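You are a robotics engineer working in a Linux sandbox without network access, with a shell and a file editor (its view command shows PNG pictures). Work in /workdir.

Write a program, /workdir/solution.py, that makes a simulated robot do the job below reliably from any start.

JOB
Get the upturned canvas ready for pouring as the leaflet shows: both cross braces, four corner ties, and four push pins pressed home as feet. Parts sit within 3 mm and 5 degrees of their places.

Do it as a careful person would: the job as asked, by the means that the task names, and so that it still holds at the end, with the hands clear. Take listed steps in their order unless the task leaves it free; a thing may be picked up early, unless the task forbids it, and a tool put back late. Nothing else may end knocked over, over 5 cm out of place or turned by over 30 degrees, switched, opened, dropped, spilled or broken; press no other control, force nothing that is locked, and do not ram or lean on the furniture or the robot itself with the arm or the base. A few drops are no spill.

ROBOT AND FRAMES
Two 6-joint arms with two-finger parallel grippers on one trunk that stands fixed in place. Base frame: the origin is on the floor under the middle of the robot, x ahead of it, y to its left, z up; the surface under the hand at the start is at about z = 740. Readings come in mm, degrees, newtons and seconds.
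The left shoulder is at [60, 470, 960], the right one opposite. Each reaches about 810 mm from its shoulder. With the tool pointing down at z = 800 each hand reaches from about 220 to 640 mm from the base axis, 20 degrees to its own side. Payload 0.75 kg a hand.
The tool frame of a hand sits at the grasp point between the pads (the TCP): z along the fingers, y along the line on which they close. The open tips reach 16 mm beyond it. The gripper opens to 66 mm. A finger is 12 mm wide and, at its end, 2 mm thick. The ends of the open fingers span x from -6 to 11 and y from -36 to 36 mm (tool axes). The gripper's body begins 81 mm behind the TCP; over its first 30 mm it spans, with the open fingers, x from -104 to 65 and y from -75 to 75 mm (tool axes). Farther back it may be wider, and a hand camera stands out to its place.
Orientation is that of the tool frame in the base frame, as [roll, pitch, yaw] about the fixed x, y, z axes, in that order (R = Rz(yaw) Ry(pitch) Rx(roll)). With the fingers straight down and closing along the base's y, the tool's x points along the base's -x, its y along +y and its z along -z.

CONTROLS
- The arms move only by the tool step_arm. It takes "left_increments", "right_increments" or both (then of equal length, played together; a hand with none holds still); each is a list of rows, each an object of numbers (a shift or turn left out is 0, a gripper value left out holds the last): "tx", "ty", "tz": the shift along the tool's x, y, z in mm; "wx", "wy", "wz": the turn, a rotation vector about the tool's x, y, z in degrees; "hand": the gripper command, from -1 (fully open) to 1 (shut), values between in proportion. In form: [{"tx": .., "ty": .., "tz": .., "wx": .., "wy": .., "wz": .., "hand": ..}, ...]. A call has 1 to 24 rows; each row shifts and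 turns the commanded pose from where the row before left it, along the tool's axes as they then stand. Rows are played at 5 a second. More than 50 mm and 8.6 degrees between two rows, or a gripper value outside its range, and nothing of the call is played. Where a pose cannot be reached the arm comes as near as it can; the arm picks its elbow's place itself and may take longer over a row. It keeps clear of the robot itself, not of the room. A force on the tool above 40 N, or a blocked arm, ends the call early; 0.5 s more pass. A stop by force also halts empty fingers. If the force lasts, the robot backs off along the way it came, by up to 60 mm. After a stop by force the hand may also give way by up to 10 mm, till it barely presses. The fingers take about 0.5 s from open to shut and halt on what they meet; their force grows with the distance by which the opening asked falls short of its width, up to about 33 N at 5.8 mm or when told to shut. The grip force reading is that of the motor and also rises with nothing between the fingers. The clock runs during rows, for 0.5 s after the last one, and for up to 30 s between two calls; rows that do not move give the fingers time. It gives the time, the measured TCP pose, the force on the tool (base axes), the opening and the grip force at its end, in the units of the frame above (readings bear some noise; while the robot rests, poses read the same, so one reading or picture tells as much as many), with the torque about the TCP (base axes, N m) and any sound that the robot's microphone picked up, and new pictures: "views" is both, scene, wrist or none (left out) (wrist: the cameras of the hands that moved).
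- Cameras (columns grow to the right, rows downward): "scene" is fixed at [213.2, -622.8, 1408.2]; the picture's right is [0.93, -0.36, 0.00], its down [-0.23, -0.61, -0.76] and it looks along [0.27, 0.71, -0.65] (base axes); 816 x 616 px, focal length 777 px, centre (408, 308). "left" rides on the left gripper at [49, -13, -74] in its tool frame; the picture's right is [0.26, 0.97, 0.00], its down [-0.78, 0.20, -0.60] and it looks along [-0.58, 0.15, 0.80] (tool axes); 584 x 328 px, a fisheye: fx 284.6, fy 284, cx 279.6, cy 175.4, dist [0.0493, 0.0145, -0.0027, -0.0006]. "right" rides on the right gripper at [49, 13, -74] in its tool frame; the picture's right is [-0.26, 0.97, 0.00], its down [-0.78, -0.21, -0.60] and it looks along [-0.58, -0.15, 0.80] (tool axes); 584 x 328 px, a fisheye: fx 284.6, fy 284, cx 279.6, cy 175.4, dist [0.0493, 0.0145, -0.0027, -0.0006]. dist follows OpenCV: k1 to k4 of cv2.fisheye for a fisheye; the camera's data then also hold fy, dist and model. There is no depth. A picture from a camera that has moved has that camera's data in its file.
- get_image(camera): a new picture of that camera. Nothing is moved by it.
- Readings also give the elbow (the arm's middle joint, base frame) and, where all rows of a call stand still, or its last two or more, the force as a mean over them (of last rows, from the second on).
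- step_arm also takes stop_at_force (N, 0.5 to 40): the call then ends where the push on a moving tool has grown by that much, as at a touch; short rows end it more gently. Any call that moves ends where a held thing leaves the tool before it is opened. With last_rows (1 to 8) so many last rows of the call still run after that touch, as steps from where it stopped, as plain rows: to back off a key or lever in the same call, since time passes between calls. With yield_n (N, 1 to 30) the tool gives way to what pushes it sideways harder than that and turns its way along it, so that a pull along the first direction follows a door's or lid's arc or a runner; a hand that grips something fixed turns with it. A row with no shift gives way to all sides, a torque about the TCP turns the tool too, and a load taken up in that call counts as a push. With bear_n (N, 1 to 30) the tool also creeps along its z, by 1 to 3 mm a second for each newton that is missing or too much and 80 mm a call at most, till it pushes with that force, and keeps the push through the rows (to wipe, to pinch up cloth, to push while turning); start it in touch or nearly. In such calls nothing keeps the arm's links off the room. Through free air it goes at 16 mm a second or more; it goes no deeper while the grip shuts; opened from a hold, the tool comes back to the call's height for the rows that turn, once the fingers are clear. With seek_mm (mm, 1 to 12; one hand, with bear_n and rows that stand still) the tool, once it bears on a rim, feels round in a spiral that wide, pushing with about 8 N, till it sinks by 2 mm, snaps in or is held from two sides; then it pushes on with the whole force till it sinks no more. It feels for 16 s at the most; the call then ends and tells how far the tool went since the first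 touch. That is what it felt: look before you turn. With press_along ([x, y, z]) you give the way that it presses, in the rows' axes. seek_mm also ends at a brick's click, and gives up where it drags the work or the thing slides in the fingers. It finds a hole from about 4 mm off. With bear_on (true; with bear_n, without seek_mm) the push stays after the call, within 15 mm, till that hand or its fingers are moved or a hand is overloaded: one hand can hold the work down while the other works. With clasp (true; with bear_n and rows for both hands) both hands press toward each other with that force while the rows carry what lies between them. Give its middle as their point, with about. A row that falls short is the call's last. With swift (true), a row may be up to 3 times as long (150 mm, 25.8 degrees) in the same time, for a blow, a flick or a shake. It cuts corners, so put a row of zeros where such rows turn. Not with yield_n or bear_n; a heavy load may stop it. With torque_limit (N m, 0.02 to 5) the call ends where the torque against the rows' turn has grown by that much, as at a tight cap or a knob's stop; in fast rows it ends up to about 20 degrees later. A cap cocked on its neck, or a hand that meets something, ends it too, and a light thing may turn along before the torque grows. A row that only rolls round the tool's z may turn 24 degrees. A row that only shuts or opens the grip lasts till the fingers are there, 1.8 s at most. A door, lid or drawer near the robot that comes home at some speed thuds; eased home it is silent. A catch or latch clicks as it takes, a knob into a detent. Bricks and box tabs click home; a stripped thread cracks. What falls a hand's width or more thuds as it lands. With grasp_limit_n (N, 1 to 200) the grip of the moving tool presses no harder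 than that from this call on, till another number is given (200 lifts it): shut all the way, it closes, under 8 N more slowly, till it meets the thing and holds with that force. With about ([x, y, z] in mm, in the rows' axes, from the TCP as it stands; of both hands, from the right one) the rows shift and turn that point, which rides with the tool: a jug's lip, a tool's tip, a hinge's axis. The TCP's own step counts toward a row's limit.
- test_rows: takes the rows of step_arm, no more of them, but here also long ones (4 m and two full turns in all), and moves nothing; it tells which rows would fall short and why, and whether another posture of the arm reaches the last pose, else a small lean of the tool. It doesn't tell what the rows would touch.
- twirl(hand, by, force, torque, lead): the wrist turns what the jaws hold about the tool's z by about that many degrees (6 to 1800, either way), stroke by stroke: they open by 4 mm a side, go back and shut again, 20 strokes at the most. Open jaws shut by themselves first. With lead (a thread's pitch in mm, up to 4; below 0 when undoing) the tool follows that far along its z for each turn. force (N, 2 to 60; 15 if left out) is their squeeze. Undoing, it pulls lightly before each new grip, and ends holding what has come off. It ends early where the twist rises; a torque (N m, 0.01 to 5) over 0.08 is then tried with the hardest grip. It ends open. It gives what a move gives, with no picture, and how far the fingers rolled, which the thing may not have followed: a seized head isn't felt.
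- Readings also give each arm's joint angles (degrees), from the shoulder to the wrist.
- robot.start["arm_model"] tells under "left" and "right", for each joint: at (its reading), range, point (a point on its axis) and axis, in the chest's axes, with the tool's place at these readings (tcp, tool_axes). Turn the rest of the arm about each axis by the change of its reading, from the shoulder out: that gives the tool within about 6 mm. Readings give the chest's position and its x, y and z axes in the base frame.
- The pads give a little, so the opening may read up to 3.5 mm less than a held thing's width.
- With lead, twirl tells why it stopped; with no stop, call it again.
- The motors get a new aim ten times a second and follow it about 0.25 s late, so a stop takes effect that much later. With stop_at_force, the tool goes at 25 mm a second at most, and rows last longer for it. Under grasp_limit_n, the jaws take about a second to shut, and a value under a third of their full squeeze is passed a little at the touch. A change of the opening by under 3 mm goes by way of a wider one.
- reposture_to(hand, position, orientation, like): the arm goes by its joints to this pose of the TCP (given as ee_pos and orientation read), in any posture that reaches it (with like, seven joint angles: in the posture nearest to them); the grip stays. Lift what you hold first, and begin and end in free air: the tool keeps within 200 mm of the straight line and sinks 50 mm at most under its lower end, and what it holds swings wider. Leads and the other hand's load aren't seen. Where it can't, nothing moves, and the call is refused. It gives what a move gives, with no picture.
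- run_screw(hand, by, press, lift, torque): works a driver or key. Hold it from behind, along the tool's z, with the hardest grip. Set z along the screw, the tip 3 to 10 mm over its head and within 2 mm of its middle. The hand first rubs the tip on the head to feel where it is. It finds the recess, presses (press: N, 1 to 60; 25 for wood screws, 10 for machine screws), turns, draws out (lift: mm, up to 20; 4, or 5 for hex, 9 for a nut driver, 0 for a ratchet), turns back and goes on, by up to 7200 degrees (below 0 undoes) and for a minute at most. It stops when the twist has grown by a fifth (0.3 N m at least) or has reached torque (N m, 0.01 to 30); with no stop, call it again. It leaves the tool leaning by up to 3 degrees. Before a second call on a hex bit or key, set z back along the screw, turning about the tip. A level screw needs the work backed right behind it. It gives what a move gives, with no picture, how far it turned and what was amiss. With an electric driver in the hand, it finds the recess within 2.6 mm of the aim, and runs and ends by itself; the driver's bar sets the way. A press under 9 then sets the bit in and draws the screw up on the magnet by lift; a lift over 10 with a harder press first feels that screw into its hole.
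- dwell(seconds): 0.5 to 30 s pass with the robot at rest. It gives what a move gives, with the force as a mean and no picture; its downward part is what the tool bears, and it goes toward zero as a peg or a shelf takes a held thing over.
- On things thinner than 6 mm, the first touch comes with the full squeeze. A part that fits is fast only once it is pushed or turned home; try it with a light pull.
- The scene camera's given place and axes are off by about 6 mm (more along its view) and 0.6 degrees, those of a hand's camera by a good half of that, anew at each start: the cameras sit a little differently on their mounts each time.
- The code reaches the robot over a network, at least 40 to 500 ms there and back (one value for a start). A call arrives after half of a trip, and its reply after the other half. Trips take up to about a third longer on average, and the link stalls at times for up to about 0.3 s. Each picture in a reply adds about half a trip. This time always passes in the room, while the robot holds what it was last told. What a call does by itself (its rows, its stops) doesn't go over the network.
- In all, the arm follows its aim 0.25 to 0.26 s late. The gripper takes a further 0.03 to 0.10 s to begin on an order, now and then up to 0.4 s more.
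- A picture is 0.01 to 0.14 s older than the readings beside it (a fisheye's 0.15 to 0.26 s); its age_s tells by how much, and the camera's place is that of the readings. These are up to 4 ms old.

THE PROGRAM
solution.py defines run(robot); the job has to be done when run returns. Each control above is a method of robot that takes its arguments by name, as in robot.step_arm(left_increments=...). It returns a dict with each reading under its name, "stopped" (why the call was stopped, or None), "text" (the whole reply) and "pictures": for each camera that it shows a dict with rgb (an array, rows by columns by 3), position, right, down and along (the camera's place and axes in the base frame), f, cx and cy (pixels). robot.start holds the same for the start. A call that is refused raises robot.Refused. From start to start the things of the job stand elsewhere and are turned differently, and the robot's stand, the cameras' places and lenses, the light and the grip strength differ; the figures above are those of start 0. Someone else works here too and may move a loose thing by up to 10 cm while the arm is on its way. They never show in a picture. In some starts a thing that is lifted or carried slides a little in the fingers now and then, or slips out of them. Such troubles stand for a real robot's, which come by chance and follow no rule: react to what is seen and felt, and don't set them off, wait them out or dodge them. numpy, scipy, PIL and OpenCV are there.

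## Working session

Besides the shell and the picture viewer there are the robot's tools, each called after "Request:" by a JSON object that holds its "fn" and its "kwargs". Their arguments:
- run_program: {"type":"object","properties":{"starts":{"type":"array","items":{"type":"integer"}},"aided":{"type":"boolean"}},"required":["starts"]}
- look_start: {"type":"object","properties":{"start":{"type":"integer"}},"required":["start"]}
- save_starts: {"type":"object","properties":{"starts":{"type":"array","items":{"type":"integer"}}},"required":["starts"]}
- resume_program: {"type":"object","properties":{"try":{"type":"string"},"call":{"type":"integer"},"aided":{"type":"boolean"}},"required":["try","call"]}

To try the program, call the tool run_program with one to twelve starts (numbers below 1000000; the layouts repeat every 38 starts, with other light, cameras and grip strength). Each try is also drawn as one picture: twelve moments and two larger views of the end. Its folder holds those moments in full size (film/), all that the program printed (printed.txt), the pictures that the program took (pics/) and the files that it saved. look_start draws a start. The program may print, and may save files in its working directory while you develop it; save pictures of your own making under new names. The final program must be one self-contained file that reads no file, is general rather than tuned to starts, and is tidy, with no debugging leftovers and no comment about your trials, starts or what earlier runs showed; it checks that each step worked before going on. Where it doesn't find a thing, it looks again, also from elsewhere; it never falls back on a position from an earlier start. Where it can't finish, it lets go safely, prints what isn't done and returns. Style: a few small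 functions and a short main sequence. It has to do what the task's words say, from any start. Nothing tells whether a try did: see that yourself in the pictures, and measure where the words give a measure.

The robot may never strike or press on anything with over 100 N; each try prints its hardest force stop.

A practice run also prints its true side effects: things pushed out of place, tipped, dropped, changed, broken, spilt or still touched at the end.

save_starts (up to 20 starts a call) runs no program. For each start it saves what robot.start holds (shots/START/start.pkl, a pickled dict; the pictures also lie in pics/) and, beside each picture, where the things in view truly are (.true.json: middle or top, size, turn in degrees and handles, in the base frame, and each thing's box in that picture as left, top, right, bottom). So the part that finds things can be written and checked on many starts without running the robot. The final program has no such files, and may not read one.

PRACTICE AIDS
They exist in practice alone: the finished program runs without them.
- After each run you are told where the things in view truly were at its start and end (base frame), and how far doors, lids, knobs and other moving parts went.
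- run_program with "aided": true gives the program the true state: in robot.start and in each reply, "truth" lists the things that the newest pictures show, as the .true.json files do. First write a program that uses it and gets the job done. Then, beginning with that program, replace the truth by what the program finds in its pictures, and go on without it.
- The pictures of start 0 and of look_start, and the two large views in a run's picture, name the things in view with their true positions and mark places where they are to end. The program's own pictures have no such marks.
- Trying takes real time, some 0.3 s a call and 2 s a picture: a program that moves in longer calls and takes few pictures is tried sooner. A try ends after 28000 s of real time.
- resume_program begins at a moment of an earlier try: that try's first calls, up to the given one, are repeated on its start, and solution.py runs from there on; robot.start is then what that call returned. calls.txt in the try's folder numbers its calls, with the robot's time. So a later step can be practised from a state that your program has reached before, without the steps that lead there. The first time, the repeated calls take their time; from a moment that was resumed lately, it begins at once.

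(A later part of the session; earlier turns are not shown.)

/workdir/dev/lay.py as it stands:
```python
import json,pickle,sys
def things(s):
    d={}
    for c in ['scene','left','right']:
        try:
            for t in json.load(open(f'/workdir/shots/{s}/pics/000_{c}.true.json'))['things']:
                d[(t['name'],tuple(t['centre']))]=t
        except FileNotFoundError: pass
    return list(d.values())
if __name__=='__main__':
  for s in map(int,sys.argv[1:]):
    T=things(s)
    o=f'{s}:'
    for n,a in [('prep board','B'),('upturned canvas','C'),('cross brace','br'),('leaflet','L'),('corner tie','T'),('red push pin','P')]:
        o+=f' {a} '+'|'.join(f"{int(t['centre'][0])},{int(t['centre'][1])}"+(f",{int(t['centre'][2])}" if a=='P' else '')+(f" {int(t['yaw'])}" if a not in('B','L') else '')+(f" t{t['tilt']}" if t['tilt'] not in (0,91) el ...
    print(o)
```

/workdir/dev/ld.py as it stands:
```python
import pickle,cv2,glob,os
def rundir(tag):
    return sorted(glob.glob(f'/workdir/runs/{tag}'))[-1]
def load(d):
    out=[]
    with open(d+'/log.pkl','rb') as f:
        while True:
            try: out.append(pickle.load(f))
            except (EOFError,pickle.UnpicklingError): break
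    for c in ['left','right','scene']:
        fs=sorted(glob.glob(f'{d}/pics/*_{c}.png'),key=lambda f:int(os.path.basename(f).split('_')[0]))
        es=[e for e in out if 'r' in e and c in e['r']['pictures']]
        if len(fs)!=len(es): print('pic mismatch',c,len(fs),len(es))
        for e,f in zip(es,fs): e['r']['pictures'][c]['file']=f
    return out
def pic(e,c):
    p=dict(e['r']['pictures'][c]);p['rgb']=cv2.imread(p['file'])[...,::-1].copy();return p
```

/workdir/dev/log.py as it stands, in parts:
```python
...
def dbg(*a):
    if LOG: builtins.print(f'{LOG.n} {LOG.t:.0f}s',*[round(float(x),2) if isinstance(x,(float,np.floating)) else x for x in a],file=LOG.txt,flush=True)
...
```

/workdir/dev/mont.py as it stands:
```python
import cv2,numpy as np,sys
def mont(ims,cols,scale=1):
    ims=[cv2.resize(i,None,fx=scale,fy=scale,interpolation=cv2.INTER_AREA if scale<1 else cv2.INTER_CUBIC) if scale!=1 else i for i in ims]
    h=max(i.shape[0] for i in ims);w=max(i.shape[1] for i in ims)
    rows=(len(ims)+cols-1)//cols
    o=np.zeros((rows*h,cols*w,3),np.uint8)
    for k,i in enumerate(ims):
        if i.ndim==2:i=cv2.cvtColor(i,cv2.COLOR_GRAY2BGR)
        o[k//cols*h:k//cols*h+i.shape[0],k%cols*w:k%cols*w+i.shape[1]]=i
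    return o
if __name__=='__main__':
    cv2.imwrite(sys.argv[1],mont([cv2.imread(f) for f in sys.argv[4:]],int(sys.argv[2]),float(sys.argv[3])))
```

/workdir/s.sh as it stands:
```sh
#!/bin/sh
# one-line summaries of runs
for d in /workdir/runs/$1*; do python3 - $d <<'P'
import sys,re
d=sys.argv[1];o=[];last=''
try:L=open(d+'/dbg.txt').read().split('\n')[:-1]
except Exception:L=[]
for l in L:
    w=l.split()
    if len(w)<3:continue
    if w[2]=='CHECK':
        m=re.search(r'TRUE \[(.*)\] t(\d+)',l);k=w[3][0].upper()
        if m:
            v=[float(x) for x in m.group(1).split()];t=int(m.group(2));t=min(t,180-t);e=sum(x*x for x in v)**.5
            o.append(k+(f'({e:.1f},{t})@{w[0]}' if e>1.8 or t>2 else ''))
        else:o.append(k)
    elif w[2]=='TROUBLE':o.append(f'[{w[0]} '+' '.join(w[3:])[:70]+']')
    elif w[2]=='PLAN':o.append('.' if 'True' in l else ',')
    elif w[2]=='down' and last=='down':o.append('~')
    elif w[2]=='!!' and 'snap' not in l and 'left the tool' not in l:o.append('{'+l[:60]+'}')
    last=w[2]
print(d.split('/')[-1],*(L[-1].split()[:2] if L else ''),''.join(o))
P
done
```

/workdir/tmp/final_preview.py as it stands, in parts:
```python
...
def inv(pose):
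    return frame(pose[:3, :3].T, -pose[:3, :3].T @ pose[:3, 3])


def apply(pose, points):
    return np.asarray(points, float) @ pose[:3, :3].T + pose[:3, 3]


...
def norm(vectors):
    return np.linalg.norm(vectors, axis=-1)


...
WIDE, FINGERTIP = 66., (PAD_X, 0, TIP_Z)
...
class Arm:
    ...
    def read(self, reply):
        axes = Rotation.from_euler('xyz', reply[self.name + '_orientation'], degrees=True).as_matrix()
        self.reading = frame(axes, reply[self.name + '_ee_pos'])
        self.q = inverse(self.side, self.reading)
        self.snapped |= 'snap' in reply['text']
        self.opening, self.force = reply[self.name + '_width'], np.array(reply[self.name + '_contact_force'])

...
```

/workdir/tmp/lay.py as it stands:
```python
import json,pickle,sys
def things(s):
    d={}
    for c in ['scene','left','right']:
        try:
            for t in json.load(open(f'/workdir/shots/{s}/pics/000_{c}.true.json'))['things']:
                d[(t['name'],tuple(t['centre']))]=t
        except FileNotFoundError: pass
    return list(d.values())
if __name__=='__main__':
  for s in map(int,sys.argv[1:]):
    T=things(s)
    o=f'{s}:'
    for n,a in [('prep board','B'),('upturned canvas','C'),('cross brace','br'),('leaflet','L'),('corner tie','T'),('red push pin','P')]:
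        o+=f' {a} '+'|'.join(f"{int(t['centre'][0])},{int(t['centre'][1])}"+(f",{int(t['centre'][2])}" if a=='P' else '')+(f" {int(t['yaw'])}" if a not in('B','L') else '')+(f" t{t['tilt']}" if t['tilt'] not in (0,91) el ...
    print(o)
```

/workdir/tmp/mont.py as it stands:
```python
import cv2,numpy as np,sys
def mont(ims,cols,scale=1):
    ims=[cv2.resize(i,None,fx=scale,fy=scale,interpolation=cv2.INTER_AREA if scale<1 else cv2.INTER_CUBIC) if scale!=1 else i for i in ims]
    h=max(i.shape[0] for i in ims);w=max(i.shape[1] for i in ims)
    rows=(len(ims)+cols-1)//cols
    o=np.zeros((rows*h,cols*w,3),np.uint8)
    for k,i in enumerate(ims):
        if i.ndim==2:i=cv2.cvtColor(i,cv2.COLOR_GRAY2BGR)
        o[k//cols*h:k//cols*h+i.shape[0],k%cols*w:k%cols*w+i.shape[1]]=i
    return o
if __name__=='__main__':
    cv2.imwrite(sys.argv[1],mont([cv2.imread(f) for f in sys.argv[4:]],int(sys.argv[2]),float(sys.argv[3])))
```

```bash
cd /workdir; ./s.sh 042 | cut -c1-330; grep -n "PLAN pin\|TROUBLE\|CHECK pin\|!!\|MISSED" runs/042_start107/dbg.txt | cut -c1-200 | head -60
```

```text
042_start102 636 1112s .L,.U,.T.T.T.T..P..P,,.P,,.P
042_start103 852 1662s .L,[135 the fingers missed the upper brace],,,.U,.T.T.T.T..[465 the pin sits badly in the fingers],,.[548 the pin sits badly in the fingers]..PP..P..P,,.P
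042_start104 636 1276s .L..U,.T.T.T.T,,.P,,,.P,.P,,.P
042_start105 811 1597s .L.U,.T.T.T.T,,....,,.[455 the pin sits badly in the fingers]..P,,.P,,.[659 the pin sits badly in the fingers]..P,,.P
042_start106 1040 2438s .L.[105 the upper brace is no longer where it was seen].U,.[246 the canvas is no longer where it was seen].T.T.T.T,,.[528 the pin sits badly in the fingers]..P,.[646 the pin sits badly in the fingers]..,,.[772 the pin sits badly in the fingers],,.P,,.P,,.P
042_start107 1211 2287s ..L..U,.T.T.T.T,,..PP[510 the pin is not in its place]..[573 the canvas is no longer where it was seen]...,...P,,.P,,,.P,{942 1740s !! ['heard: thud, thud']}.[944 the pin is no longer where it was seen][971 no pin can be found][995 no pin can be found][1019 no pin can be found][1043 no pin can be found][1
042_start108 621 1333s ..L..U,.T.T.T.T..P,,.P.[469 a pin is no longer where it was seen]..P,,.P
042_start109 760 1677s .L.[125 the canvas is no longer where it was seen].U,[199 the tie is no longer where it was seen],.T.T.T.T,,.[485 the pin sits badly in the fingers]..P..P..P,,.P
042_start110 543 929s .L.U.T.T.T.T,.P,,.P..P,,.P
042_start111 586 978s .L..U,.T.T.T.T,,.P,,.P..P..P
042_start112 824 1843s .L.U,.T.T.T.T..[333 stopped in row 1 (left hand): the held thing left the tool; the comman]..[411 the pin sits badly in the fingers]..,,.PP,[586 a pin is no longer where it was seen],,.P..P,,..P
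042_start113 766 1196s ,,.L.U,.T.T.T.T...P,,.P,,.P,,.P
240:365 547s PLAN pin left False 17.3 [594.09 136.96 748.5 ] [370.48 180.38 754.5 ] 30.03 20.0
248:374 581s PLAN pin left False 17.48 [592.32 137.85 748.5 ] [370.48 180.38 754.5 ] 30.06 20.0
257:397 616s PLAN pin left True 2.25 [512.17 250.54 770.96] [535.95  94.74 778.79] 19.66 20.04
266:408 645s PLAN pin left True 3.0 [369.5  181.37 754.5 ] [535.95  94.74 778.79] 55.0 35.02
313:477 736s CHECK pin 178 0.98 [-1.59 -0.02  2.46 -0.16  8.36 -0.03] 
335:510 782s CHECK pin 169 0.99 [-2.83  0.07 -0.33 -0.25  0.98 -1.07] 
336:510 782s TROUBLE the pin is not in its place
362:534 827s PLAN pin left True 2.14 [531.96  95.72 778.48] [535.65  94.87 778.5 ] 18.66 20.0
371:545 866s PLAN pin left True 2.62 [533.06  96.63 777.89] [535.65  94.87 778.5 ] 19.04 20.0
385:573 916s TROUBLE the canvas is no longer where it was seen
411:600 966s PLAN pin left True 5.29 [522.79 102.13 776.97] [539.26 110.1  778.5 ] 25.04 50.0
420:611 1008s PLAN pin left True 5.61 [522.14 102.47 776.75] [539.26 110.1  778.5 ] 24.89 50.0
430:634 1035s PLAN pin left True 6.27 [521.33 103.33 776.75] [539.26 110.1  778.5 ] 24.89 50.0
439:645 1068s PLAN pin left False 18.97 [519.38 108.48 772.49] [337.  181.  754.5] 30.07 0.0
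448:669 1129s PLAN pin left True 2.5 [508.09 251.33 770.  ] [539.26 110.1  778.5 ] 45.24 45.0
455:677 1154s PLAN pin left True 3.01 [336.15 182.44 754.5 ] [539.26 110.1  778.5 ] 45.0 45.0
465:704 1185s PLAN pin left True 4.0 [506.73 251.04 770.48] [539.26 110.1  778.5 ] 50.23 50.0
501:755 1366s !! ['heard: snap']
510:764 1385s CHECK pin 169 0.99 [ 0.37 -0.22 -0.25  0.72  0.83  0.2 ] 
511:764 1385s PLAN pin left False 10.4 [337.67 181.22 754.5 ] [365.35  14.36 772.34] 0.0 0.09
516:769 1412s PLAN pin left False 11.45 [341.86 179.88 752.95] [365.35  14.36 772.34] 0.63 0.09
525:793 1460s PLAN pin right True 2.4 [366.16  13.35 772.34] [546.   -72.34 778.11] 39.93 49.97
551:832 1513s !! ['heard: snap']
560:841 1532s CHECK pin 162 0.96 [-0.04 -0.03  0.04 -0.13 -0.47 -0.  ] 
561:841 1532s PLAN pin left False 16.29 [559.34 239.71 753.16] [337.  181.  754.5] 2.5 20.0
567:847 1561s PLAN pin left False 16.26 [609.3  214.53 748.5 ] [337.  181.  754.5] 30.04 20.0
574:855 1588s PLAN pin left False 16.14 [607.92 214.88 748.5 ] [337.  181.  754.5] 30.02 20.0
583:881 1637s PLAN pin left True 1.4 [337.57 179.6  754.5 ] [356.76 104.48 779.07] 40.0 49.99
605:911 1672s !! ['heard: snap']
614:920 1692s CHECK pin 152 0.99 [-0.28  0.35  0.38 -0.65 -1.06  0.  ] 
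615:920 1692s PLAN pin left False 20.17 [554.16 240.74 752.93] [337.  181.  754.5] 20.0 20.0
624:942 1740s !! ['heard: thud, thud']
625:942 1740s PLAN pin left True 1.7 [335.96 182.21 754.5 ] [363.76 -80.04 778.08] 40.0 50.05
628:944 1745s TROUBLE the pin is no longer where it was seen
646:971 1795s TROUBLE no pin can be found
664:995 1843s TROUBLE no pin can be found
682:1019 1892s TROUBLE no pin can be found
700:1043 1942s TROUBLE no pin can be found
718:1067 1992s TROUBLE no pin can be found
736:1091 2041s TROUBLE no pin can be found
754:1115 2091s TROUBLE no pin can be found
772:1139 2137s TROUBLE no pin can be found
790:1163 2189s TROUBLE no pin can be found
808:1187 2240s TROUBLE no pin can be found
826:1211 2287s TROUBLE no pin can be found
```

```bash
cd /workdir; sed -n '266,448p' runs/042_start107/dbg.txt | grep -v "cross\| red \| bar \| lap " | cut -c1-150; echo ......; sed -n '511,526p;615,628p' runs/042_start107/dbg.txt | cut -c1-150; cat dev/ov.py
```

```text
408 645s PLAN pin left True 3.0 [369.5  181.37 754.5 ] [535.95  94.74 778.79] 55.0 35.02
410 652s sight pin 63 0.95 [-0.63  1.56  1.09  2.47 -0.8   0.  ]
413 654s sight pin 63 0.98 [-0.04 -0.14 -0.1  -0.12 -0.08  0.  ]
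416 658s at [ 0.21 -0.74 -0.61  0.02] [-1.3  1.8  2.8]
417 659s shut 16.4 18
419 661s held 16.4 59 0.98 [-0.07 -0.16 -0.44  0.77 -0.33  0.  ]
419 661s firm 16.4 34.82
419 661s stand [0. 0.] 22.71 22.71
421 666s held 16.4 56 0.93 [ 0.04 -0.07  0.34  0.03  0.04 -0.  ]
421 666s canvas 196 0.93 [ 2.17  1.02 -1.24 -0.01 -0.12  0.15]
421 666s firm 16.4 34.78
421 666s lined [  6.33   4.43 -27.8    0.49] [ 0.06 -1.25]
430 674s held 16.4 50 1.0 [-1.92  0.69 -1.52  1.52  7.25 -0.01]
430 674s canvas 194 0.92 [-0.96  1.07  0.34  0.02  0.01 -0.31]
430 674s stand [-30.  30.] 44.56 0.0
433 684s held 16.4 48 0.92 [-0.2  -0.29  1.86  0.48  2.16 -0.  ]
433 684s canvas 207 0.95 [-1.47 -0.57 -0.09  0.01  0.25  0.26]
433 684s firm 16.4 25.49
433 684s lined [ 26.65 -32.47 -29.44  -0.39] [-0.19  2.26]
444 695s held 16.4 46 0.92 [-0.08  0.08 -1.12 -0.5   0.8   0.  ]
444 695s canvas 117 0.91 [-0.28  0.38  0.26 -0.01 -0.   -0.13]
444 695s lined [ 0.12 -0.35  5.39 -0.05] [-0.4  -0.34]
452 703s held 16.4 47 0.87 [-0.05 -0.07  0.11  0.19  0.83  0.  ]
452 703s canvas 116 0.94 [ 0.09 -0.02  0.24 -0.01 -0.    0.08]
452 703s lined [-0.63  0.17  0.79 -0.06] [0.1  0.23]
457 707s press [  0.23   0.22 -11.53  -0.11] [0.26 0.06] [-2.3  3.5  0.8]
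458 708s press [-0.63  0.81 -9.68  0.05] [0.28 0.27] [-1.1  1.5  1.2]
459 710s press [-0.63  0.88 -8.46  0.1 ] [0.37 0.29] [ 1.9 -1.5  4.2]
460 711s press [-0.2  -0.18 -8.08 -0.12] [-0.06  0.16] [-2.5  2.4  6.5]
461 712s press [-0.02 -0.08 -7.11  0.2 ] [-0.27  0.19] [0.1 1.2 7.7]
462 713s press [-0.13 -0.12 -6.7   0.25] [-0.19  0.22] [ 0.8  0.  10.1]
463 714s press [-0.33 -0.07 -6.29  0.3 ] [-0.1   0.24] [ 2.2 -1.9 14.6]
464 715s press [-0.66 -0.06 -6.12  0.3 ] [-0.13  0.33] [ 2.3 -0.8 17.2]
465 716s press [-0.82 -0.22 -6.    0.1 ] [-0.27  0.19] [-0.9  1.9 16.6]
466 717s press [-0.88 -0.23 -5.87  0.1 ] [-0.25  0.1 ] [ 1.9 -1.1 18.8]
467 718s press [-1.05 -0.31 -5.64  0.04] [-0.13  0.03] [ 1.5 -0.1 21.6]
468 719s press [-0.98 -0.14 -4.96  0.02] [ 0.1 -0.1] [ 3.9 -3.7 22.8]
469 720s press [-0.64 -0.39 -3.62 -0.03] [ 0.23 -0.18] [ 2.  -0.4 21.5]
472 724s viewpoints left 3.8
474 729s canvas 73 0.94 [-0.52 -0.65 -0.58 -0.02 -0.07  0.16]
477 736s canvas 102 0.94 [ 0.1   0.88  0.79  0.03  0.05 -0.14]
477 736s recheck tie 241 0.91 [ 0.24 -0.44  0.03 -0.11  0.22 -0.06] 
477 736s CHECK pin 178 0.98 [-1.59 -0.02  2.46 -0.16  8.36 -0.03] 
479 739s canvas 252 0.93 [ 0.26 -0.01  0.4  -0.09  0.06 -0.12]
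489 748s press [ 0.74  0.11 -8.53 -0.27] [-0.32 -0.22] [-3.1  3.2  1.3]
490 749s press [ 0.14 -0.   -4.92 -0.24] [-0.23 -0.17] [-3.1  1.8  0.8]
491 750s press [ 0.79 -0.05 -3.7  -0.12] [-0.26 -0.31] [-4.9  3.6  3.6]
492 751s press [-0.39  1.64 -3.31 -0.  ] [0.09 0.04] [ 1.6 -1.6  5.5]
493 752s press [-0.01  0.56 -2.83 -0.05] [-0.29 -0.1 ] [ 1.1 -0.1  5.9]
494 753s press [-0.14 -0.37 -2.15 -0.07] [-0.43 -0.07] [ 1.4 -0.5  8.5]
495 754s press [-0.5  -0.31 -1.16  0.01] [-0.48  0.  ] [-1.9  1.  11.3]
496 755s press [ 0.51  0.56 -0.94  0.03] [-0.51 -0.13] [-1.7 -0.3 13.7]
497 756s press [ 2.09  0.85 -0.43  0.14] [-0.62 -0.32] [-3.2  1.1 16.6]
498 757s press [ 2.34  0.66 -0.08  0.37] [-0.95 -0.19] [-2.   0.7 21.7]
499 758s press [1.53 1.38 0.01 0.37] [-0.75  0.05] [-5.   1.6 21.7]
500 759s press [ 0.86  0.94 -0.03  0.72] [-1.3   0.51] [-9.2  4.1 25. ]
501 760s press [0.62 0.61 0.05 0.8 ] [-1.44  0.54] [-3.7  2.2 27.3]
504 765s viewpoints left 3.8
507 775s canvas 65 0.9 [ 0.18 -0.74 -0.87  0.13 -0.08  0.11]
510 782s canvas 94 0.91 [ 0.27  0.29  0.52 -0.04  0.02 -0.15]
510 782s recheck tie 256 0.94 [ 0.23 -0.47 -0.02 -0.14  0.26  0.03] 
510 782s CHECK pin 169 0.99 [-2.83  0.07 -0.33 -0.25  0.98 -1.07] 
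510 782s TROUBLE the pin is not in its place
512 787s calshot 376 0.87 [443.46   3.06 763.62  -0.08   0.15  -0.12]
534 827s board 0.77 [442.   6.] 0.5
534 827s leaflet 0.58 [611.13  -8.52 740.  ]
534 827s pin [607.46 213.41 748.77] [0.94 0.34 0.06] [0.81 0.87] 376 [1.25 1.6 ]
534 827s pin [507.11 251.07 770.1 ] [ 0.01 -0.01  1.  ] [0.58 0.7 ] 215 [0.87 1.04]
534 827s pin [531.96  95.72 778.48] [0.02 0.   1.  ] [0.83 0.81] 384 [1.25 1.24]
534 827s pin [557.75 239.01 754.16] [ 0.27 -0.96 -0.05] [0.74 0.69] 312 [2.08 1.08]
534 827s PLAN pin left True 2.14 [531.96  95.72 778.48] [535.65  94.87 778.5 ] 18.66 20.0
534 827s viewpoints left 25.14
539 849s pin [532.5   96.08 778.69] [0.01 0.   1.  ] [0.72 0.7 ] 166 [1.08 1.06]
542 857s pin [532.99  96.55 777.95] [0.01 0.01 1.  ] [0.78 0.64] 258 [1.17 0.98]
545 866s pin [533.06  96.63 777.89] [0.01 0.01 1.  ] [0.81 0.61] 318 [1.22 0.94]
545 866s PLAN pin left True 2.62 [533.06  96.63 777.89] [535.65  94.87 778.5 ] 19.04 20.0
548 877s sight pin 60 1.0 [ 0.3  -0.19  0.06 -0.42  0.18  1.66]
551 879s sight pin 60 1.0 [ 0.27  0.19  0.1  -0.03  0.29  0.01]
556 884s at [ 1.05 -0.26  1.65  0.2 ] [-1.7  0.4  3. ]
557 886s shut 16.4 18
559 888s held 16.4 60 0.97 [ 0.79 -0.12 -0.38  0.64  0.94 -0.01]
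559 888s firm 16.4 18.0
559 888s stand [ 0. 30.] 33.3 1.69
562 897s held 12.2 63 0.73 [ 1.8  -0.08 -8.08 -1.18 23.17  0.04]
562 897s canvas 28 0.1 [-0.16  1.04 -0.36 -0.03 -0.02  0.57]
565 907s held 12.2 66 0.79 [-0.71 -0.13  1.05  0.02 -1.14  0.01]
573 916s TROUBLE the canvas is no longer where it was seen
578 925s calshot 388 0.88 [450.4   15.06 763.99  -0.13   0.19   1.92]
600 966s board 0.7 [442.   6.] 0.0
600 966s leaflet 0.59 [611.  -2. 740.]
600 966s pin [559.38 239.85 753.22] [-0.28  0.96  0.06] [0.63 0.75] 178 [0.95 2.07]
600 966s pin [523.33 101.87 777.06] [ 0.94 -0.16 -0.29] [0.66 0.68] 315 [1.01 1.02]
600 966s pin [609.3  214.53 747.12] [-0.95 -0.32 -0.03] [0.87 0.85] 295 [1.54 1.28]
600 966s pin [508.09 251.33 770.  ] [-0.01  0.    1.  ] [0.87 0.85] 335 [1.31 1.3 ]
600 966s PLAN pin left True 5.29 [522.79 102.13 776.97] [539.26 110.1  778.5 ] 25.04 50.0
600 966s viewpoints left 25.26
605 991s pin [521.39 101.88 777.77] [-0.93  0.16  0.34] [0.98 0.86] 190 [1.48 1.3 ]
608 999s pin [521.99 102.42 776.85] [-0.93  0.18  0.32] [0.76 0.82] 292 [1.35 1.24]
611 1008s pin [522.14 102.47 776.75] [-0.93  0.17  0.32] [0.81 0.74] 386 [1.52 1.13]
611 1008s PLAN pin left True 5.61 [522.14 102.47 776.75] [539.26 110.1  778.5 ] 24.89 50.0
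613 1014s sight pin 81 0.94 [ 1.02 -0.59  0.19  1.08  0.9   0.  ]
616 1016s sight pin 81 0.99 [-0.19  0.14 -0.1  -0.21 -0.69 -0.  ]
622 1021s at [-0.9   0.2  -0.73 -0.26] [-2.   0.7  0.7]
623 1023s shut 15.3 18
625 1025s held 15.3 63 0.83 [-1.35  1.31  0.24 -7.08  1.93 -0.01]
625 1025s firm 15.3 49.11
627 1027s held 15.1 61 0.8 [-0.01  0.02 -0.04  0.02 -0.1   0.  ]
634 1035s PLAN pin left True 6.27 [521.33 103.33 776.75] [539.26 110.1  778.5 ] 24.89 50.0
634 1035s viewpoints left 25.28
639 1050s pin [519.   107.94 773.22] [-0.87  0.5  -0.01] [0.68 0.68] 192 [1.18 1.04]
642 1059s pin [519.21 108.03 772.27] [-0.87  0.49 -0.06] [0.73 0.67] 286 [1.4  1.18]
645 1068s pin [519.38 108.48 772.49] [-0.86  0.52 -0.04] [0.73 0.67] 378 [1.6  1.18]
645 1068s PLAN pin left False 18.97 [519.38 108.48 772.49] [337.  181.  754.5] 30.07 0.0
648 1104s sight pin 83 0.9 [ 0.74  0.28  0.17 -0.61  0.47 -0.  ]
651 1107s sight pin 84 0.91 [-0.24 -1.03  0.2  -0.51  0.76 -0.  ]
656 1112s at [-0.74  0.25  1.44 -0.29] [ 1.9 -2.1 -0.3]
657 1115s shut 37.4 36
659 1117s held 37.4 91 0.99 [ 0.68  0.19  4.55 -0.05 -1.36 -0.  ]
661 1121s held 37.4 90 0.98 [ 0.27 -0.12 -0.04 -0.06 -0.08  0.  ]
669 1129s PLAN pin left True 2.5 [508.09 251.33 770.  ] [539.26 110.1  778.5 ] 45.24 45.0
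......
764 1385s PLAN pin left False 10.4 [337.67 181.22 754.5 ] [365.35  14.36 772.34] 0.0 0.09
764 1385s viewpoints left 20.32
764 1385s cross left 796.0 [ -33.     23.77  108.18  -27.55   55.61 -125.14]
766 1405s cross left 780.0 [-56.75  27.44 105.16  21.23  54.45 -29.55]
769 1412s pin [341.86 179.88 752.95] [-0.03  1.   -0.01] [0.75 0.68] 184 [2.49 1.05]
769 1412s PLAN pin left False 11.45 [341.86 179.88 752.95] [365.35  14.36 772.34] 0.63 0.09
769 1412s cross left 772.0 [ -44.59   24.94  108.97   -4.07   46.08 -139.24]
771 1431s sight pin 100 1.0 [-0.85  0.12  0.15 -0.36  1.27  0.01]
773 1432s sight pin 100 1.0 [ 1.3  -0.55  0.19 -0.1  -0.09 -0.01]
778 1437s at [-0.27 -0.6  -0.23 -0.17] [ 0.6 -0.3  1.5]
779 1438s shut 11.2 18
781 1440s held 11.2 81 0.81 [-3.2  -0.25  0.79  0.4   4.44 -0.  ]
781 1440s cross left 788.0 [-55.6   47.8   62.85  -3.5   69.81 139.26]
784 1450s held 10.9 84 0.84 [ 0.11  0.03  0.02 -0.22 -0.58 -0.  ]
793 1460s PLAN pin right True 2.4 [366.16  13.35 772.34] [546.   -72.34 778.11] 39.93 49.97
793 1460s cross left 796.0 [ 11.06 -20.59 130.85  -3.49  70.37   8.07]
920 1692s PLAN pin left False 20.17 [554.16 240.74 752.93] [337.  181.  754.5] 20.0 20.0
920 1692s cross left 804.0 [-27.71  35.59  86.43  11.66  41.98 -42.24]
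922 1714s sight pin 88 0.94 [ 0.75  1.37  1.38  0.85 -0.21  0.19]
925 1717s sight pin 85 0.9 [-0.29  1.31  0.15 -0.15  0.58  0.28]
930 1722s at [ 0.16 -0.01 -0.64 -0.05] [-0.6  0.   1.6]
931 1726s shut 31.7 36
933 1728s held 31.7 88 0.96 [-1.81 -2.57 -0.48 -1.61 -1.15 -0.01]
933 1728s cross left 780.0 [-47.69  35.85  88.17   0.74  76.08   7.43]
935 1732s held 31.7 93 0.99 [-0.28 -0.18 -0.08 -0.36  0.49  0.  ]
942 1740s !! ['heard: thud, thud']
942 1740s PLAN pin left True 1.7 [335.96 182.21 754.5 ] [363.76 -80.04 778.08] 40.0 50.05
942 1740s cross left 796.0 [ -64.46   27.76  112.54   47.21   56.82 -133.23]
944 1745s sight pin 0 0.0 [0. 0. 0. 0. 0. 0.]
944 1745s TROUBLE the pin is no longer where it was seen
from lib import *
import sys
def fitsof(d):
    o={}
    for e in load(d):
        if 'fit' in e:o.setdefault(e['n'],[]).append((e['kind'],e['fit']))
        if 'study' in e:o.setdefault(e['n'],[]).append(('pin',e['study']))
    return o
def draw(v,F,k=2):
    im=cv2.resize(v.bgr,None,fx=k,fy=k,interpolation=cv2.INTER_CUBIC)
    for kind,P in F:
        if kind=='pin':drawpin(v,P,im,k=k);continue
        E=canvas_edges(v,P) if kind=='canvas' else bar_edges(kind,v,P)
        _,_,off,seen=find_edges(v,P,E,2)
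        for u,o,s in zip(v.project(apply(P,E[:,:3])),off,seen):
            if s:cv2.circle(im,tuple((((u+.5)*k-.5)*16).astype(int).tolist()),14,((0,255,0) if kind!='canvas' else (255,120,0)) if abs(o)<1.2 else (255,0,255),-1,cv2.LINE_AA,4)
    return im
if __name__=='__main__':
    d=rundir(sys.argv[1]);F=fitsof(d);B=looks(d);ims=[]
    box=[int(x) for x in sys.argv[4].split(',')] if len(sys.argv)>4 else [100,0,470,280];k=float(sys.argv[5]) if len(sys.argv)>5 else 2
    for n in map(int,sys.argv[2].split(',')):
        b=min(B,key=lambda b:abs(b['n']-abs(n)));im=draw(mkview(b),F.get(b['n'],[]) if n>0 else [],k)[int(box[1]*k):int(box[3]*k),int(box[0]*k):int(box[2]*k)].copy();cv2.putText(im,str(b['n']),(5,20),0,.6,(0,255,255),2);ims.append(im)
    cv2.imwrite('/workdir/tmp/a.jpg',mont(ims,int(sys.argv[3]) if len(sys.argv)>3 else 2))
```

```bash
cd /workdir/dev; cat > t14.py <<'P'
from lib import *
import sys
run,a,b=sys.argv[1],int(sys.argv[2]),int(sys.argv[3])
L=load(rundir(run));held=None
for e in L:
    if 'look' in e: tool=e['pose']
    if 'fit' in e and e['kind']=='pin' and e['n']<=b:
        held=inv(tool)@e['fit']
        if e['n']>=a: print(e['n'],'fit',e['fit'][:3,3],e['fit'][:3,2],'held',held[:3,3],held[:3,2])
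    if a<=e['n']<=b:
        if 'r' in e and e['name']=='step_arm':
            h=[k for k in e['kw'] if 'incr' in k][0];print(e['n'],len(e['kw'][h]),'rows',e['r'][h.split('_')[0]+'_width'],e['r']['time_s'],end=' ')
        if 'aim' in e:print('tip',apply(e['pose'],FINGERTIP),'pin',(e['pose']@held)[:3,3],'z',e['pose'][:3,2],'y',e['pose'][:3,1],e['force'])
P
python3 t14.py 042_start107 925 943; python3 ov.py 042_start107 925,933,935,-944 2 40,0,540,328 1.5
```

```text
925 fit [557.15 239.96 753.4 ] [ 0.26 -0.97 -0.01] held [ 7.42 -2.12 30.18] [-0.23 -0.97  0.09]
926 4 rows 53.8 1719.0 tip [557.82 242.6  763.12] pin [558.16 240.62 748.09] z [ 0.35  0.01 -0.94] y [-0.01  1.    0.01] [-2.6  0.3  0.4]
927 2 rows 53.8 1719.9 tip [557.57 243.24 757.59] pin [557.91 241.27 742.56] z [ 0.35  0.01 -0.94] y [-0.01  1.    0.01] [-0.9  1.5  1.6]
928 1 rows 53.8 1720.7 tip [556.63 242.62 754.49] pin [556.88 240.57 739.47] z [ 0.34  0.01 -0.94] y [-0.02  1.    0.  ] [-1.  -0.3  1.3]
929 1 rows 53.8 1721.4 tip [556.85 242.47 754.8 ] pin [557.12 240.4  739.79] z [ 0.34  0.01 -0.94] y [-0.02  1.    0.  ] [-0.6 -0.8  1.4]
930 1 rows 53.8 1722.2 tip [556.94 242.97 754.09] pin [557.21 240.9  739.08] z [ 0.34  0.01 -0.94] y [-0.02  1.    0.  ] [-0.6  0.   1.6]
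931 8 rows 31.7 1726.0 tip [558.14 244.71 752.67] pin [558.48 242.77 737.65] z [ 0.35  0.02 -0.94] y [-0.02  1.    0.01] [0.6 0.1 0.4]
932 8 rows 31.7 1728.2 tip [556.82 246.97 777.72] pin [557.03 245.14 762.67] z [ 0.34  0.03 -0.94] y [-0.03  1.    0.02] [-0.2  0.2 -2.5]
933 fit [553.92 246.62 777.85] [ 0.28 -0.96 -0.  ] held [ 5.19 -0.28 14.89] [-0.25 -0.97  0.07]
934 15 rows 31.7 1732.0 tip [342.43 178.67 776.  ] pin [341.07 180.4  777.93] z [-0.15  0.29 -0.94] y [0.86 0.5  0.01] [-0.1  0.9  0.4]
935 fit [341.03 180.48 778.26] [-0.72 -0.67 -0.17] held [ 5.38 -0.27 14.6 ] [-0.26 -0.96  0.08]
936 2 rows 31.7 1733.1 tip [339.85 179.54 767.96] pin [338.48 181.33 770.25] z [-0.17  0.29 -0.94] y [0.86 0.51 0.01] [0.6 0.2 1.2]
937 2 rows 31.7 1734.1 tip [337.89 179.94 761.63] pin [336.55 181.74 763.93] z [-0.18  0.3  -0.94] y [ 0.87  0.5  -0.  ] [-2.1  0.8  1.5]
938 1 rows 31.7 1734.8 tip [337.32 180.26 755.81] pin [335.99 182.06 758.12] z [-0.18  0.3  -0.94] y [ 0.87  0.5  -0.01] [-1.9  2.   1.2]
939 1 rows 31.7 1735.6 tip [337.28 180.41 752.71] pin [335.96 182.21 755.03] z [-0.18  0.3  -0.94] y [ 0.87  0.5  -0.01] [-2.2  2.3  1.6]
940 1 rows 31.7 1736.3 tip [337.59 179.99 753.1 ] pin [336.27 181.78 755.42] z [-0.18  0.3  -0.94] y [ 0.87  0.5  -0.01] [-2.5  2.2  1.6]
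941 3 rows 44.7 1737.5 tip [336.99 180.44 753.43] pin [335.68 182.23 755.75] z [-0.18  0.3  -0.94] y [ 0.87  0.5  -0.01] [-2.7  2.7  1.2]
942 7 rows 44.7 1739.5 tip [336.84 181.42 781.26] pin [335.52 183.19 783.59] z [-0.18  0.3  -0.94] y [ 0.86  0.5  -0.01] [ 1.  -1.1 -1.2]
943 21 rows 49.7 1745.1 tip [344.71 185.92 786.9 ] pin [342.17 184.11 786.11] z [ 0.56  0.32 -0.77] y [-0.51  0.86 -0.  ] [ 0.5 -0.1  1.6]
```

View /workdir/tmp/a.jpg

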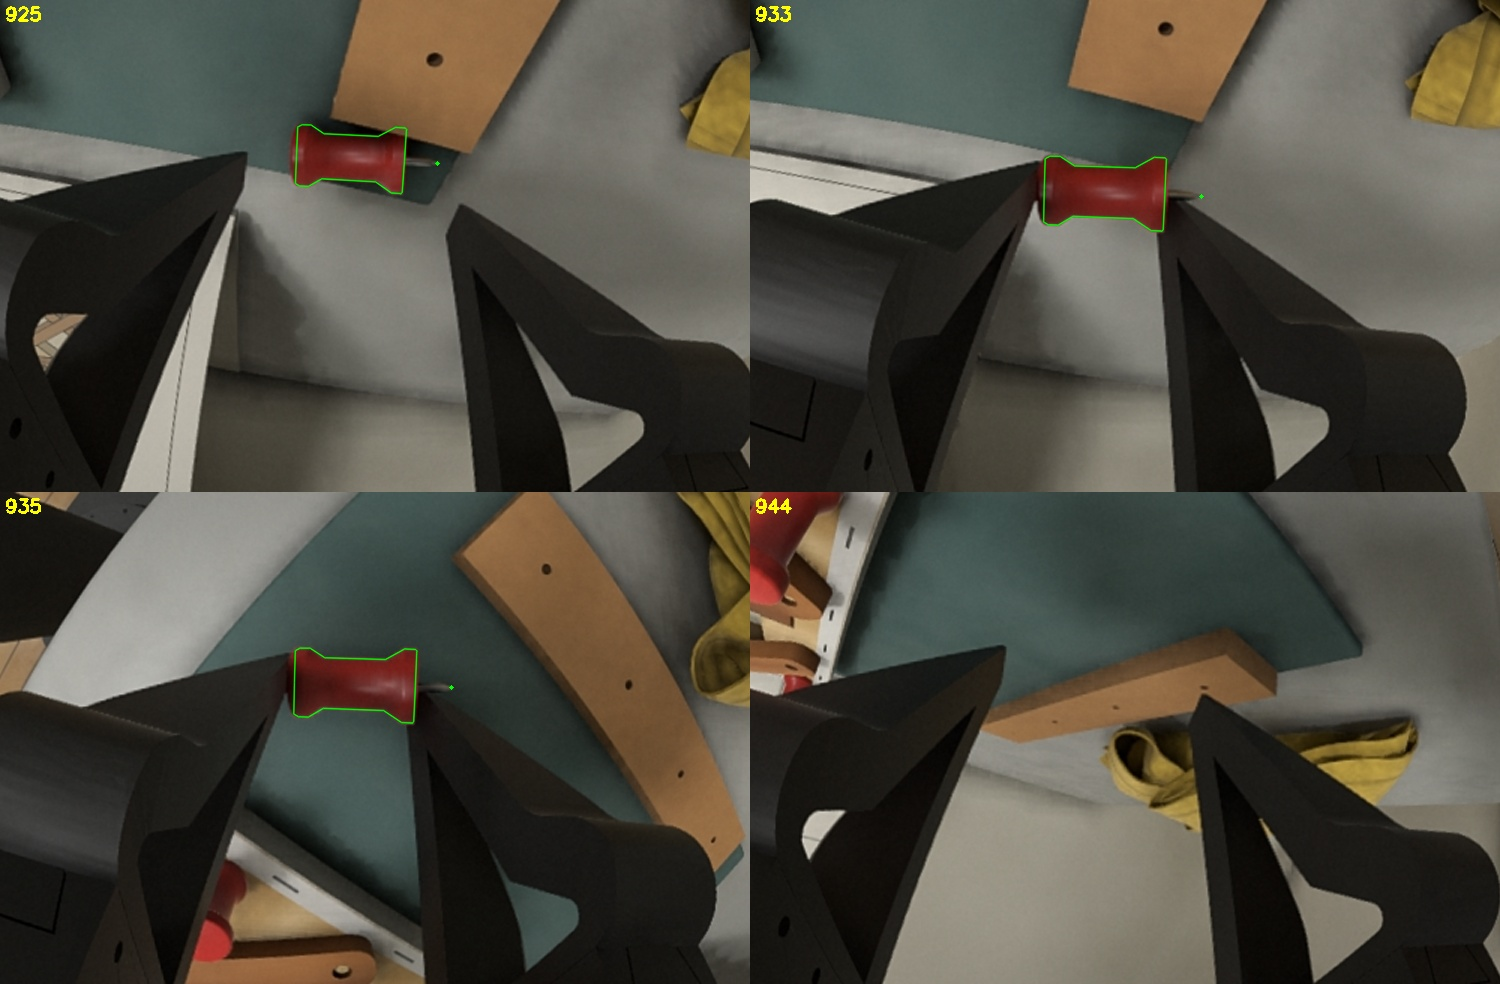

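```bash
cd /workdir/dev; cat > t15.py <<'P'
import glob,re,sys,numpy as np
R=[]
for run in sys.argv[1:]:
  for f in sorted(glob.glob(f'/workdir/runs/{run}_*/dbg.txt')):
    L=open(f).read().split('\n');vec=lambda l:[np.array(v.split(),float) for v in re.findall(r'\[([-\d\.\s e+]+)\]',l)]
    plans=[i for i,l in enumerate(L) if ' PLAN ' in l]+[len(L)]
    for a,b in zip(plans,plans[1:]):
        if 'PLAN pin' in L[a] and 'False' in L[a] and any(' shut ' in l for l in L[a:b]) and not any('TROUBLE' in l for l in L[a:b]):
            put=vec(L[a])[1];op=[float(l.split()[3]) for l in L[a:b] if ' held ' in l][-1]
            res=None
            for c,d in zip(plans,plans[1:]):
                if c>=b and 'PLAN pin' in L[c] and np.linalg.norm(vec(L[c])[0]-put)<5:
                    s=[l for l in L[c:d] if 'sight pin' in l]
                    if s:
                        res='GONE' if any('pin is no longer' in l for l in L[c:d]) else round(float(np.linalg.norm(vec(s[0])[0][:3])),1)
                        break
            R.append((op>20,f.split('/')[-2],L[a].split()[0],op,put.round(0).tolist(),res))
for e in (False,True):
    X=[r for r in R if r[0]==e];d=[r[-1] for r in X if isinstance(r[-1],float)]
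    print('end grip',e,len(X),'median',np.median(d),'p90',np.percentile(d,90))
    for r in X:
        if not isinstance(r[-1],float) or r[-1]>7:print('  ',r[1:])
P
python3 t15.py 031 035 038 041 042; python3 ../tmp/lay.py 31 | cut -c1-400
```

```text
end grip False 156 median 1.7 p90 3.6
end grip True 33 median 2.3 p90 5.190000000000002
   ('031_start69', '344', 28.1, [368.0, 180.0, 754.0], 7.3)
   ('035_start46', '542', 29.8, [333.0, 179.0, 754.0], 8.4)
   ('042_start105', '323', 37.6, [322.0, 129.0, 754.0], 7.1)
   ('042_start107', '920', 31.7, [337.0, 181.0, 754.0], 'GONE')
31: B 435,2 C 435,2 -90 br 435,148 -180|435,196 -180 t180 L 694,-6 T 357,-196 -87|291,-109 88 t18|438,-165 -9|513,-196 -94 P 506,248,767 153|606,212,749 109|587,138,749 -12|551,241,755 21
```

View /workdir/runs/042_start107/film.png

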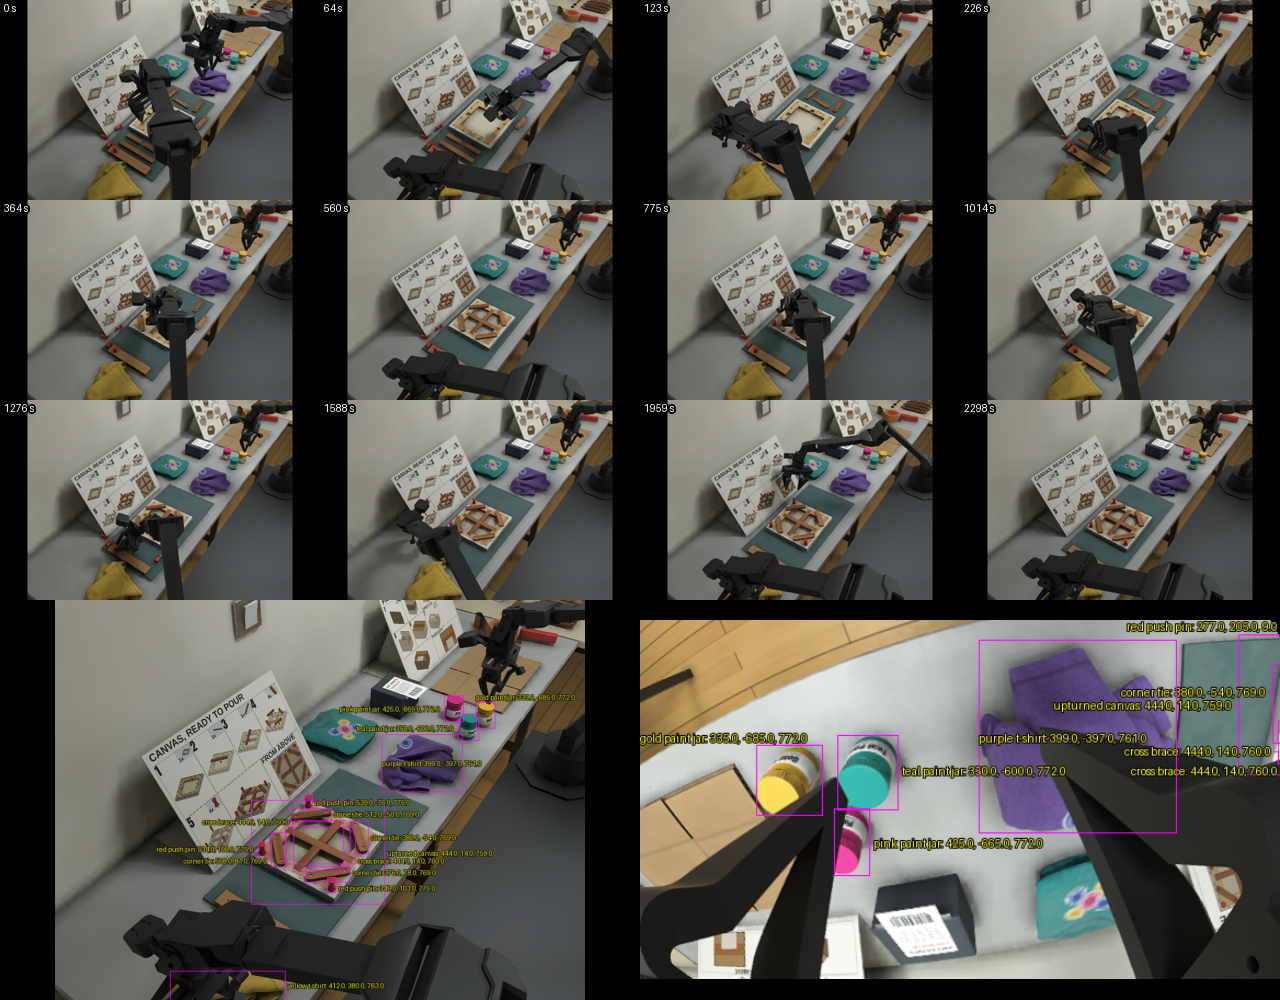

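```bash
cd /workdir; cat dev/e35.py; cat > solution.py <<'P'
def run(robot):
    g=1-2*44.7/66
    r=robot.step_arm(left_increments=[dict(hand=g)]*3,grasp_limit_n=200,views='wrist')
    print(r['left_width'],[t['centre'] for t in r['truth'] if 'pin' in t['name']])
    r=robot.step_arm(left_increments=[dict(tz=-5)]*7,views='wrist')
    print(r['text'][-100:],[t['centre'] for t in r['truth'] if 'pin' in t['name']])
P
```

```text
def run(robot):
    global MOST_STEPS
    robot=Log(robot)
    bench=rest('038_start63','6_364',robot);MOST_STEPS=7
    work(bench)
```

Request:
{"fn": "resume_program", "kwargs": {"try": "042_start107", "call": 940, "aided": true}}

```text
start 107: the program ran to its end; ended at 1740 s after 2 calls; force stops 0; side effects: prep pin4 on the floor; picture: runs/043_start107/film.png
truly, at the start (base frame, mm): upturned canvas middle [435.0, 2.0, 759.0], turned -90.0 degrees; cross brace middle [435.0, 148.0, 751.0], turned 180.0 degrees; cross brace middle [435.0, 196.0, 751.0], turned 180.0 degrees; corner tie middle [357.0, -196.0, 750.0], turned -87.0 degrees; corner tie middle [291.0, -109.0, 748.0], turned 88.0 degrees; corner tie middle [438.0, -165.0, 750.0], turned -9.0 degrees; corner tie middle [513.0, -196.0, 750.0], turned -94.0 degrees; red push pin middle [506.0, 248.0, 767.0], turned 153.0 degrees; red push pin middle [606.0, 212.0, 749.0], turned 109.0 degrees; red push pin middle [587.0, 138.0, 749.0], turned -12.0 degrees; red push pin middle [551.0, 241.0, 755.0], turned 21.0 degrees; yellow t-shirt middle [412.0, 380.0, 763.0], its own corners (two of the hem, then the upper outer ends) [[321.0, 389.0, 742.0], [370.0, 311.0, 755.0], [437.0, 279.0, 751.0], [410.0, 487.0, 741.0]], the middle of its top edge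 [503.0, 316.0, 754.0], 24% lying open; prep board middle [435.0, 2.0, 748.0], turned -90.0 degrees; leaflet middle [694.0, -7.0, 873.0], turned -90.0 degrees
truly, at the end (base frame, mm): upturned canvas middle [444.0, 14.0, 759.0], turned -88.0 degrees; cross brace middle [444.0, 14.0, 760.0], turned 92.0 degrees; cross brace middle [444.0, 14.0, 760.0], turned -178.0 degrees; corner tie middle [512.0, -50.0, 769.0], turned 47.0 degrees; corner tie middle [380.0, -54.0, 769.0], turned -43.0 degrees; corner tie middle [508.0, 81.0, 769.0], turned -43.0 degrees; corner tie middle [376.0, 78.0, 769.0], turned -134.0 degrees; red push pin middle [534.0, 108.0, 775.0], turned 13.0 degrees; red push pin middle [349.0, 103.0, 775.0], turned -95.0 degrees; red push pin middle [539.0, -76.0, 775.0], turned -59.0 degrees; red push pin middle [280.0, 203.0, 10.0], turned 52.0 degrees; prep board middle [435.0, 2.0, 748.0], turned -90.0 degrees; teal paint jar middle [350.0, -600.0, 772.0], turned -100.0 degrees; yellow t-shirt middle [412.0, 380.0, 763.0], its own corners (two of the hem, then the upper outer ends) [[321.0, 389.0, 742.0], [370.0, 311.0, 755.0], [437.0, 279.0, 751.0], [410.0, 487.0, 741.0]], the middle of its top edge [503.0, 316.0, 754.0], 24% lying open; purple t-shirt middle [399.0, -397.0, 761.0], its own corners (two of the hem, then the upper outer ends) [[356.0, -405.0, 745.0], [342.0, -378.0, 742.0], [385.0, -442.0, 741.0], [342.0, -324.0, 741.0]], the middle of its top edge [438.0, -408.0, 746.0], 27% lying open; gold paint jar middle [335.0, -685.0, 772.0], turned -83.0 degrees
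44.7 [[534.0, 108.0, 775.0], [349.0, 103.0, 775.0], [539.0, -76.0, 775.0], [310.0, 210.0, 755.0]]
 [0.2, 0.2, 959.9]
chest axes: [[1.0, 0.0, 0.0], [0.0, 1.0, 0.0], [0.0, 0.0, 1.0]]
heard: thud, thud [[534.0, 108.0, 775.0], [349.0, 103.0, 775.0], [539.0, -76.0, 775.0], [281.0, 202.0, 11.0]]
```

```bash
cd /workdir; sed -i 's/,grasp_limit_n=200//' solution.py; cat solution.py
```

```text
def run(robot):
    g=1-2*44.7/66
    r=robot.step_arm(left_increments=[dict(hand=g)]*3,views='wrist')
    print(r['left_width'],[t['centre'] for t in r['truth'] if 'pin' in t['name']])
    r=robot.step_arm(left_increments=[dict(tz=-5)]*7,views='wrist')
    print(r['text'][-100:],[t['centre'] for t in r['truth'] if 'pin' in t['name']])
```

Request:
{"fn": "resume_program", "kwargs": {"try": "042_start107", "call": 940, "aided": true}}

```text
start 107: the program ran to its end; ended at 1740 s after 2 calls; force stops 0; side effects: prep pin4 on the floor; picture: runs/044_start107/film.png
truly, at the start (base frame, mm): upturned canvas middle [435.0, 2.0, 759.0], turned -90.0 degrees; cross brace middle [435.0, 148.0, 751.0], turned 180.0 degrees; cross brace middle [435.0, 196.0, 751.0], turned 180.0 degrees; corner tie middle [357.0, -196.0, 750.0], turned -87.0 degrees; corner tie middle [291.0, -109.0, 748.0], turned 88.0 degrees; corner tie middle [438.0, -165.0, 750.0], turned -9.0 degrees; corner tie middle [513.0, -196.0, 750.0], turned -94.0 degrees; red push pin middle [506.0, 248.0, 767.0], turned 153.0 degrees; red push pin middle [606.0, 212.0, 749.0], turned 109.0 degrees; red push pin middle [587.0, 138.0, 749.0], turned -12.0 degrees; red push pin middle [551.0, 241.0, 755.0], turned 21.0 degrees; yellow t-shirt middle [412.0, 380.0, 763.0], its own corners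 (two of the hem, then the upper outer ends) [[321.0, 389.0, 742.0], [370.0, 311.0, 755.0], [437.0, 279.0, 751.0], [410.0, 487.0, 741.0]], the middle of its top edge [503.0, 316.0, 754.0], 24% lying open; prep board middle [435.0, 2.0, 748.0], turned -90.0 degrees; leaflet middle [694.0, -7.0, 873.0], turned -90.0 degrees
truly, at the end (base frame, mm): upturned canvas middle [444.0, 14.0, 759.0], turned -88.0 degrees; cross brace middle [444.0, 14.0, 760.0], turned 92.0 degrees; cross brace middle [444.0, 14.0, 760.0], turned -178.0 degrees; corner tie middle [512.0, -50.0, 769.0], turned 47.0 degrees; corner tie middle [380.0, -54.0, 769.0], turned -43.0 degrees; corner tie middle [508.0, 81.0, 769.0], turned -43.0 degrees; corner tie middle [376.0, 78.0, 769.0], turned -134.0 degrees; red push pin middle [534.0, 108.0, 775.0], turned 13.0 degrees; red push pin middle [349.0, 103.0, 775.0], turned -95.0 degrees; red push pin middle [539.0, -76.0, 775.0], turned -59.0 degrees; red push pin middle [280.0, 203.0, 10.0], turned 52.0 degrees; prep board middle [435.0, 2.0, 748.0], turned -90.0 degrees; teal paint jar middle [350.0, -600.0, 772.0], turned -100.0 degrees; yellow t-shirt middle [412.0, 380.0, 763.0], its own corners (two of the hem, then the upper outer ends) [[321.0, 389.0, 742.0], [370.0, 311.0, 755.0], [437.0, 279.0, 751.0], [410.0, 487.0, 741.0]], the middle of its top edge [503.0, 316.0, 754.0], 24% lying open; purple t-shirt middle [399.0, -397.0, 761.0], its own corners (two of the hem, then the upper outer ends) [[356.0, -405.0, 745.0], [342.0, -378.0, 742.0], [385.0, -442.0, 741.0], [342.0, -324.0, 741.0]], the middle of its top edge [438.0, -408.0, 746.0], 27% lying open; gold paint jar middle [335.0, -685.0, 772.0], turned -83.0 degrees
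44.7 [[534.0, 108.0, 775.0], [349.0, 103.0, 775.0], [539.0, -76.0, 775.0], [310.0, 210.0, 755.0]]
 [0.2, 0.2, 959.9]
chest axes: [[1.0, 0.0, 0.0], [0.0, 1.0, 0.0], [0.0, 0.0, 1.0]]
heard: thud, thud [[534.0, 108.0, 775.0], [349.0, 103.0, 775.0], [539.0, -76.0, 775.0], [281.0, 202.0, 11.0]]
```

```bash
cd /workdir; cat > solution.py <<'P'
def run(robot):
    pin=lambda r:[(t['centre'],t['tilt'],t['yaw']) for t in r['truth'] if 'pin' in t['name']][-1]
    r=robot.step_arm(left_increments=[dict(hand=1)],views='wrist');print(r['left_width'],r['left_ee_pos'],pin(r))
    r=robot.step_arm(left_increments=[dict(hand=1-2*w/66) for w in (28,31,34,34)],views='wrist')
    print(r['left_width'],pin(r))
    r=robot.step_arm(left_increments=[dict(hand=1-2*w/66) for w in (37.1,37.1,40.2,40.2,43.3,43.3)],views='wrist')
    print(r['left_width'],pin(r))
    r=robot.step_arm(left_increments=[dict(tz=-5)]*7,views='wrist')
    print(r['text'][-30:],pin(r))
P
```

```text
(no output)
```

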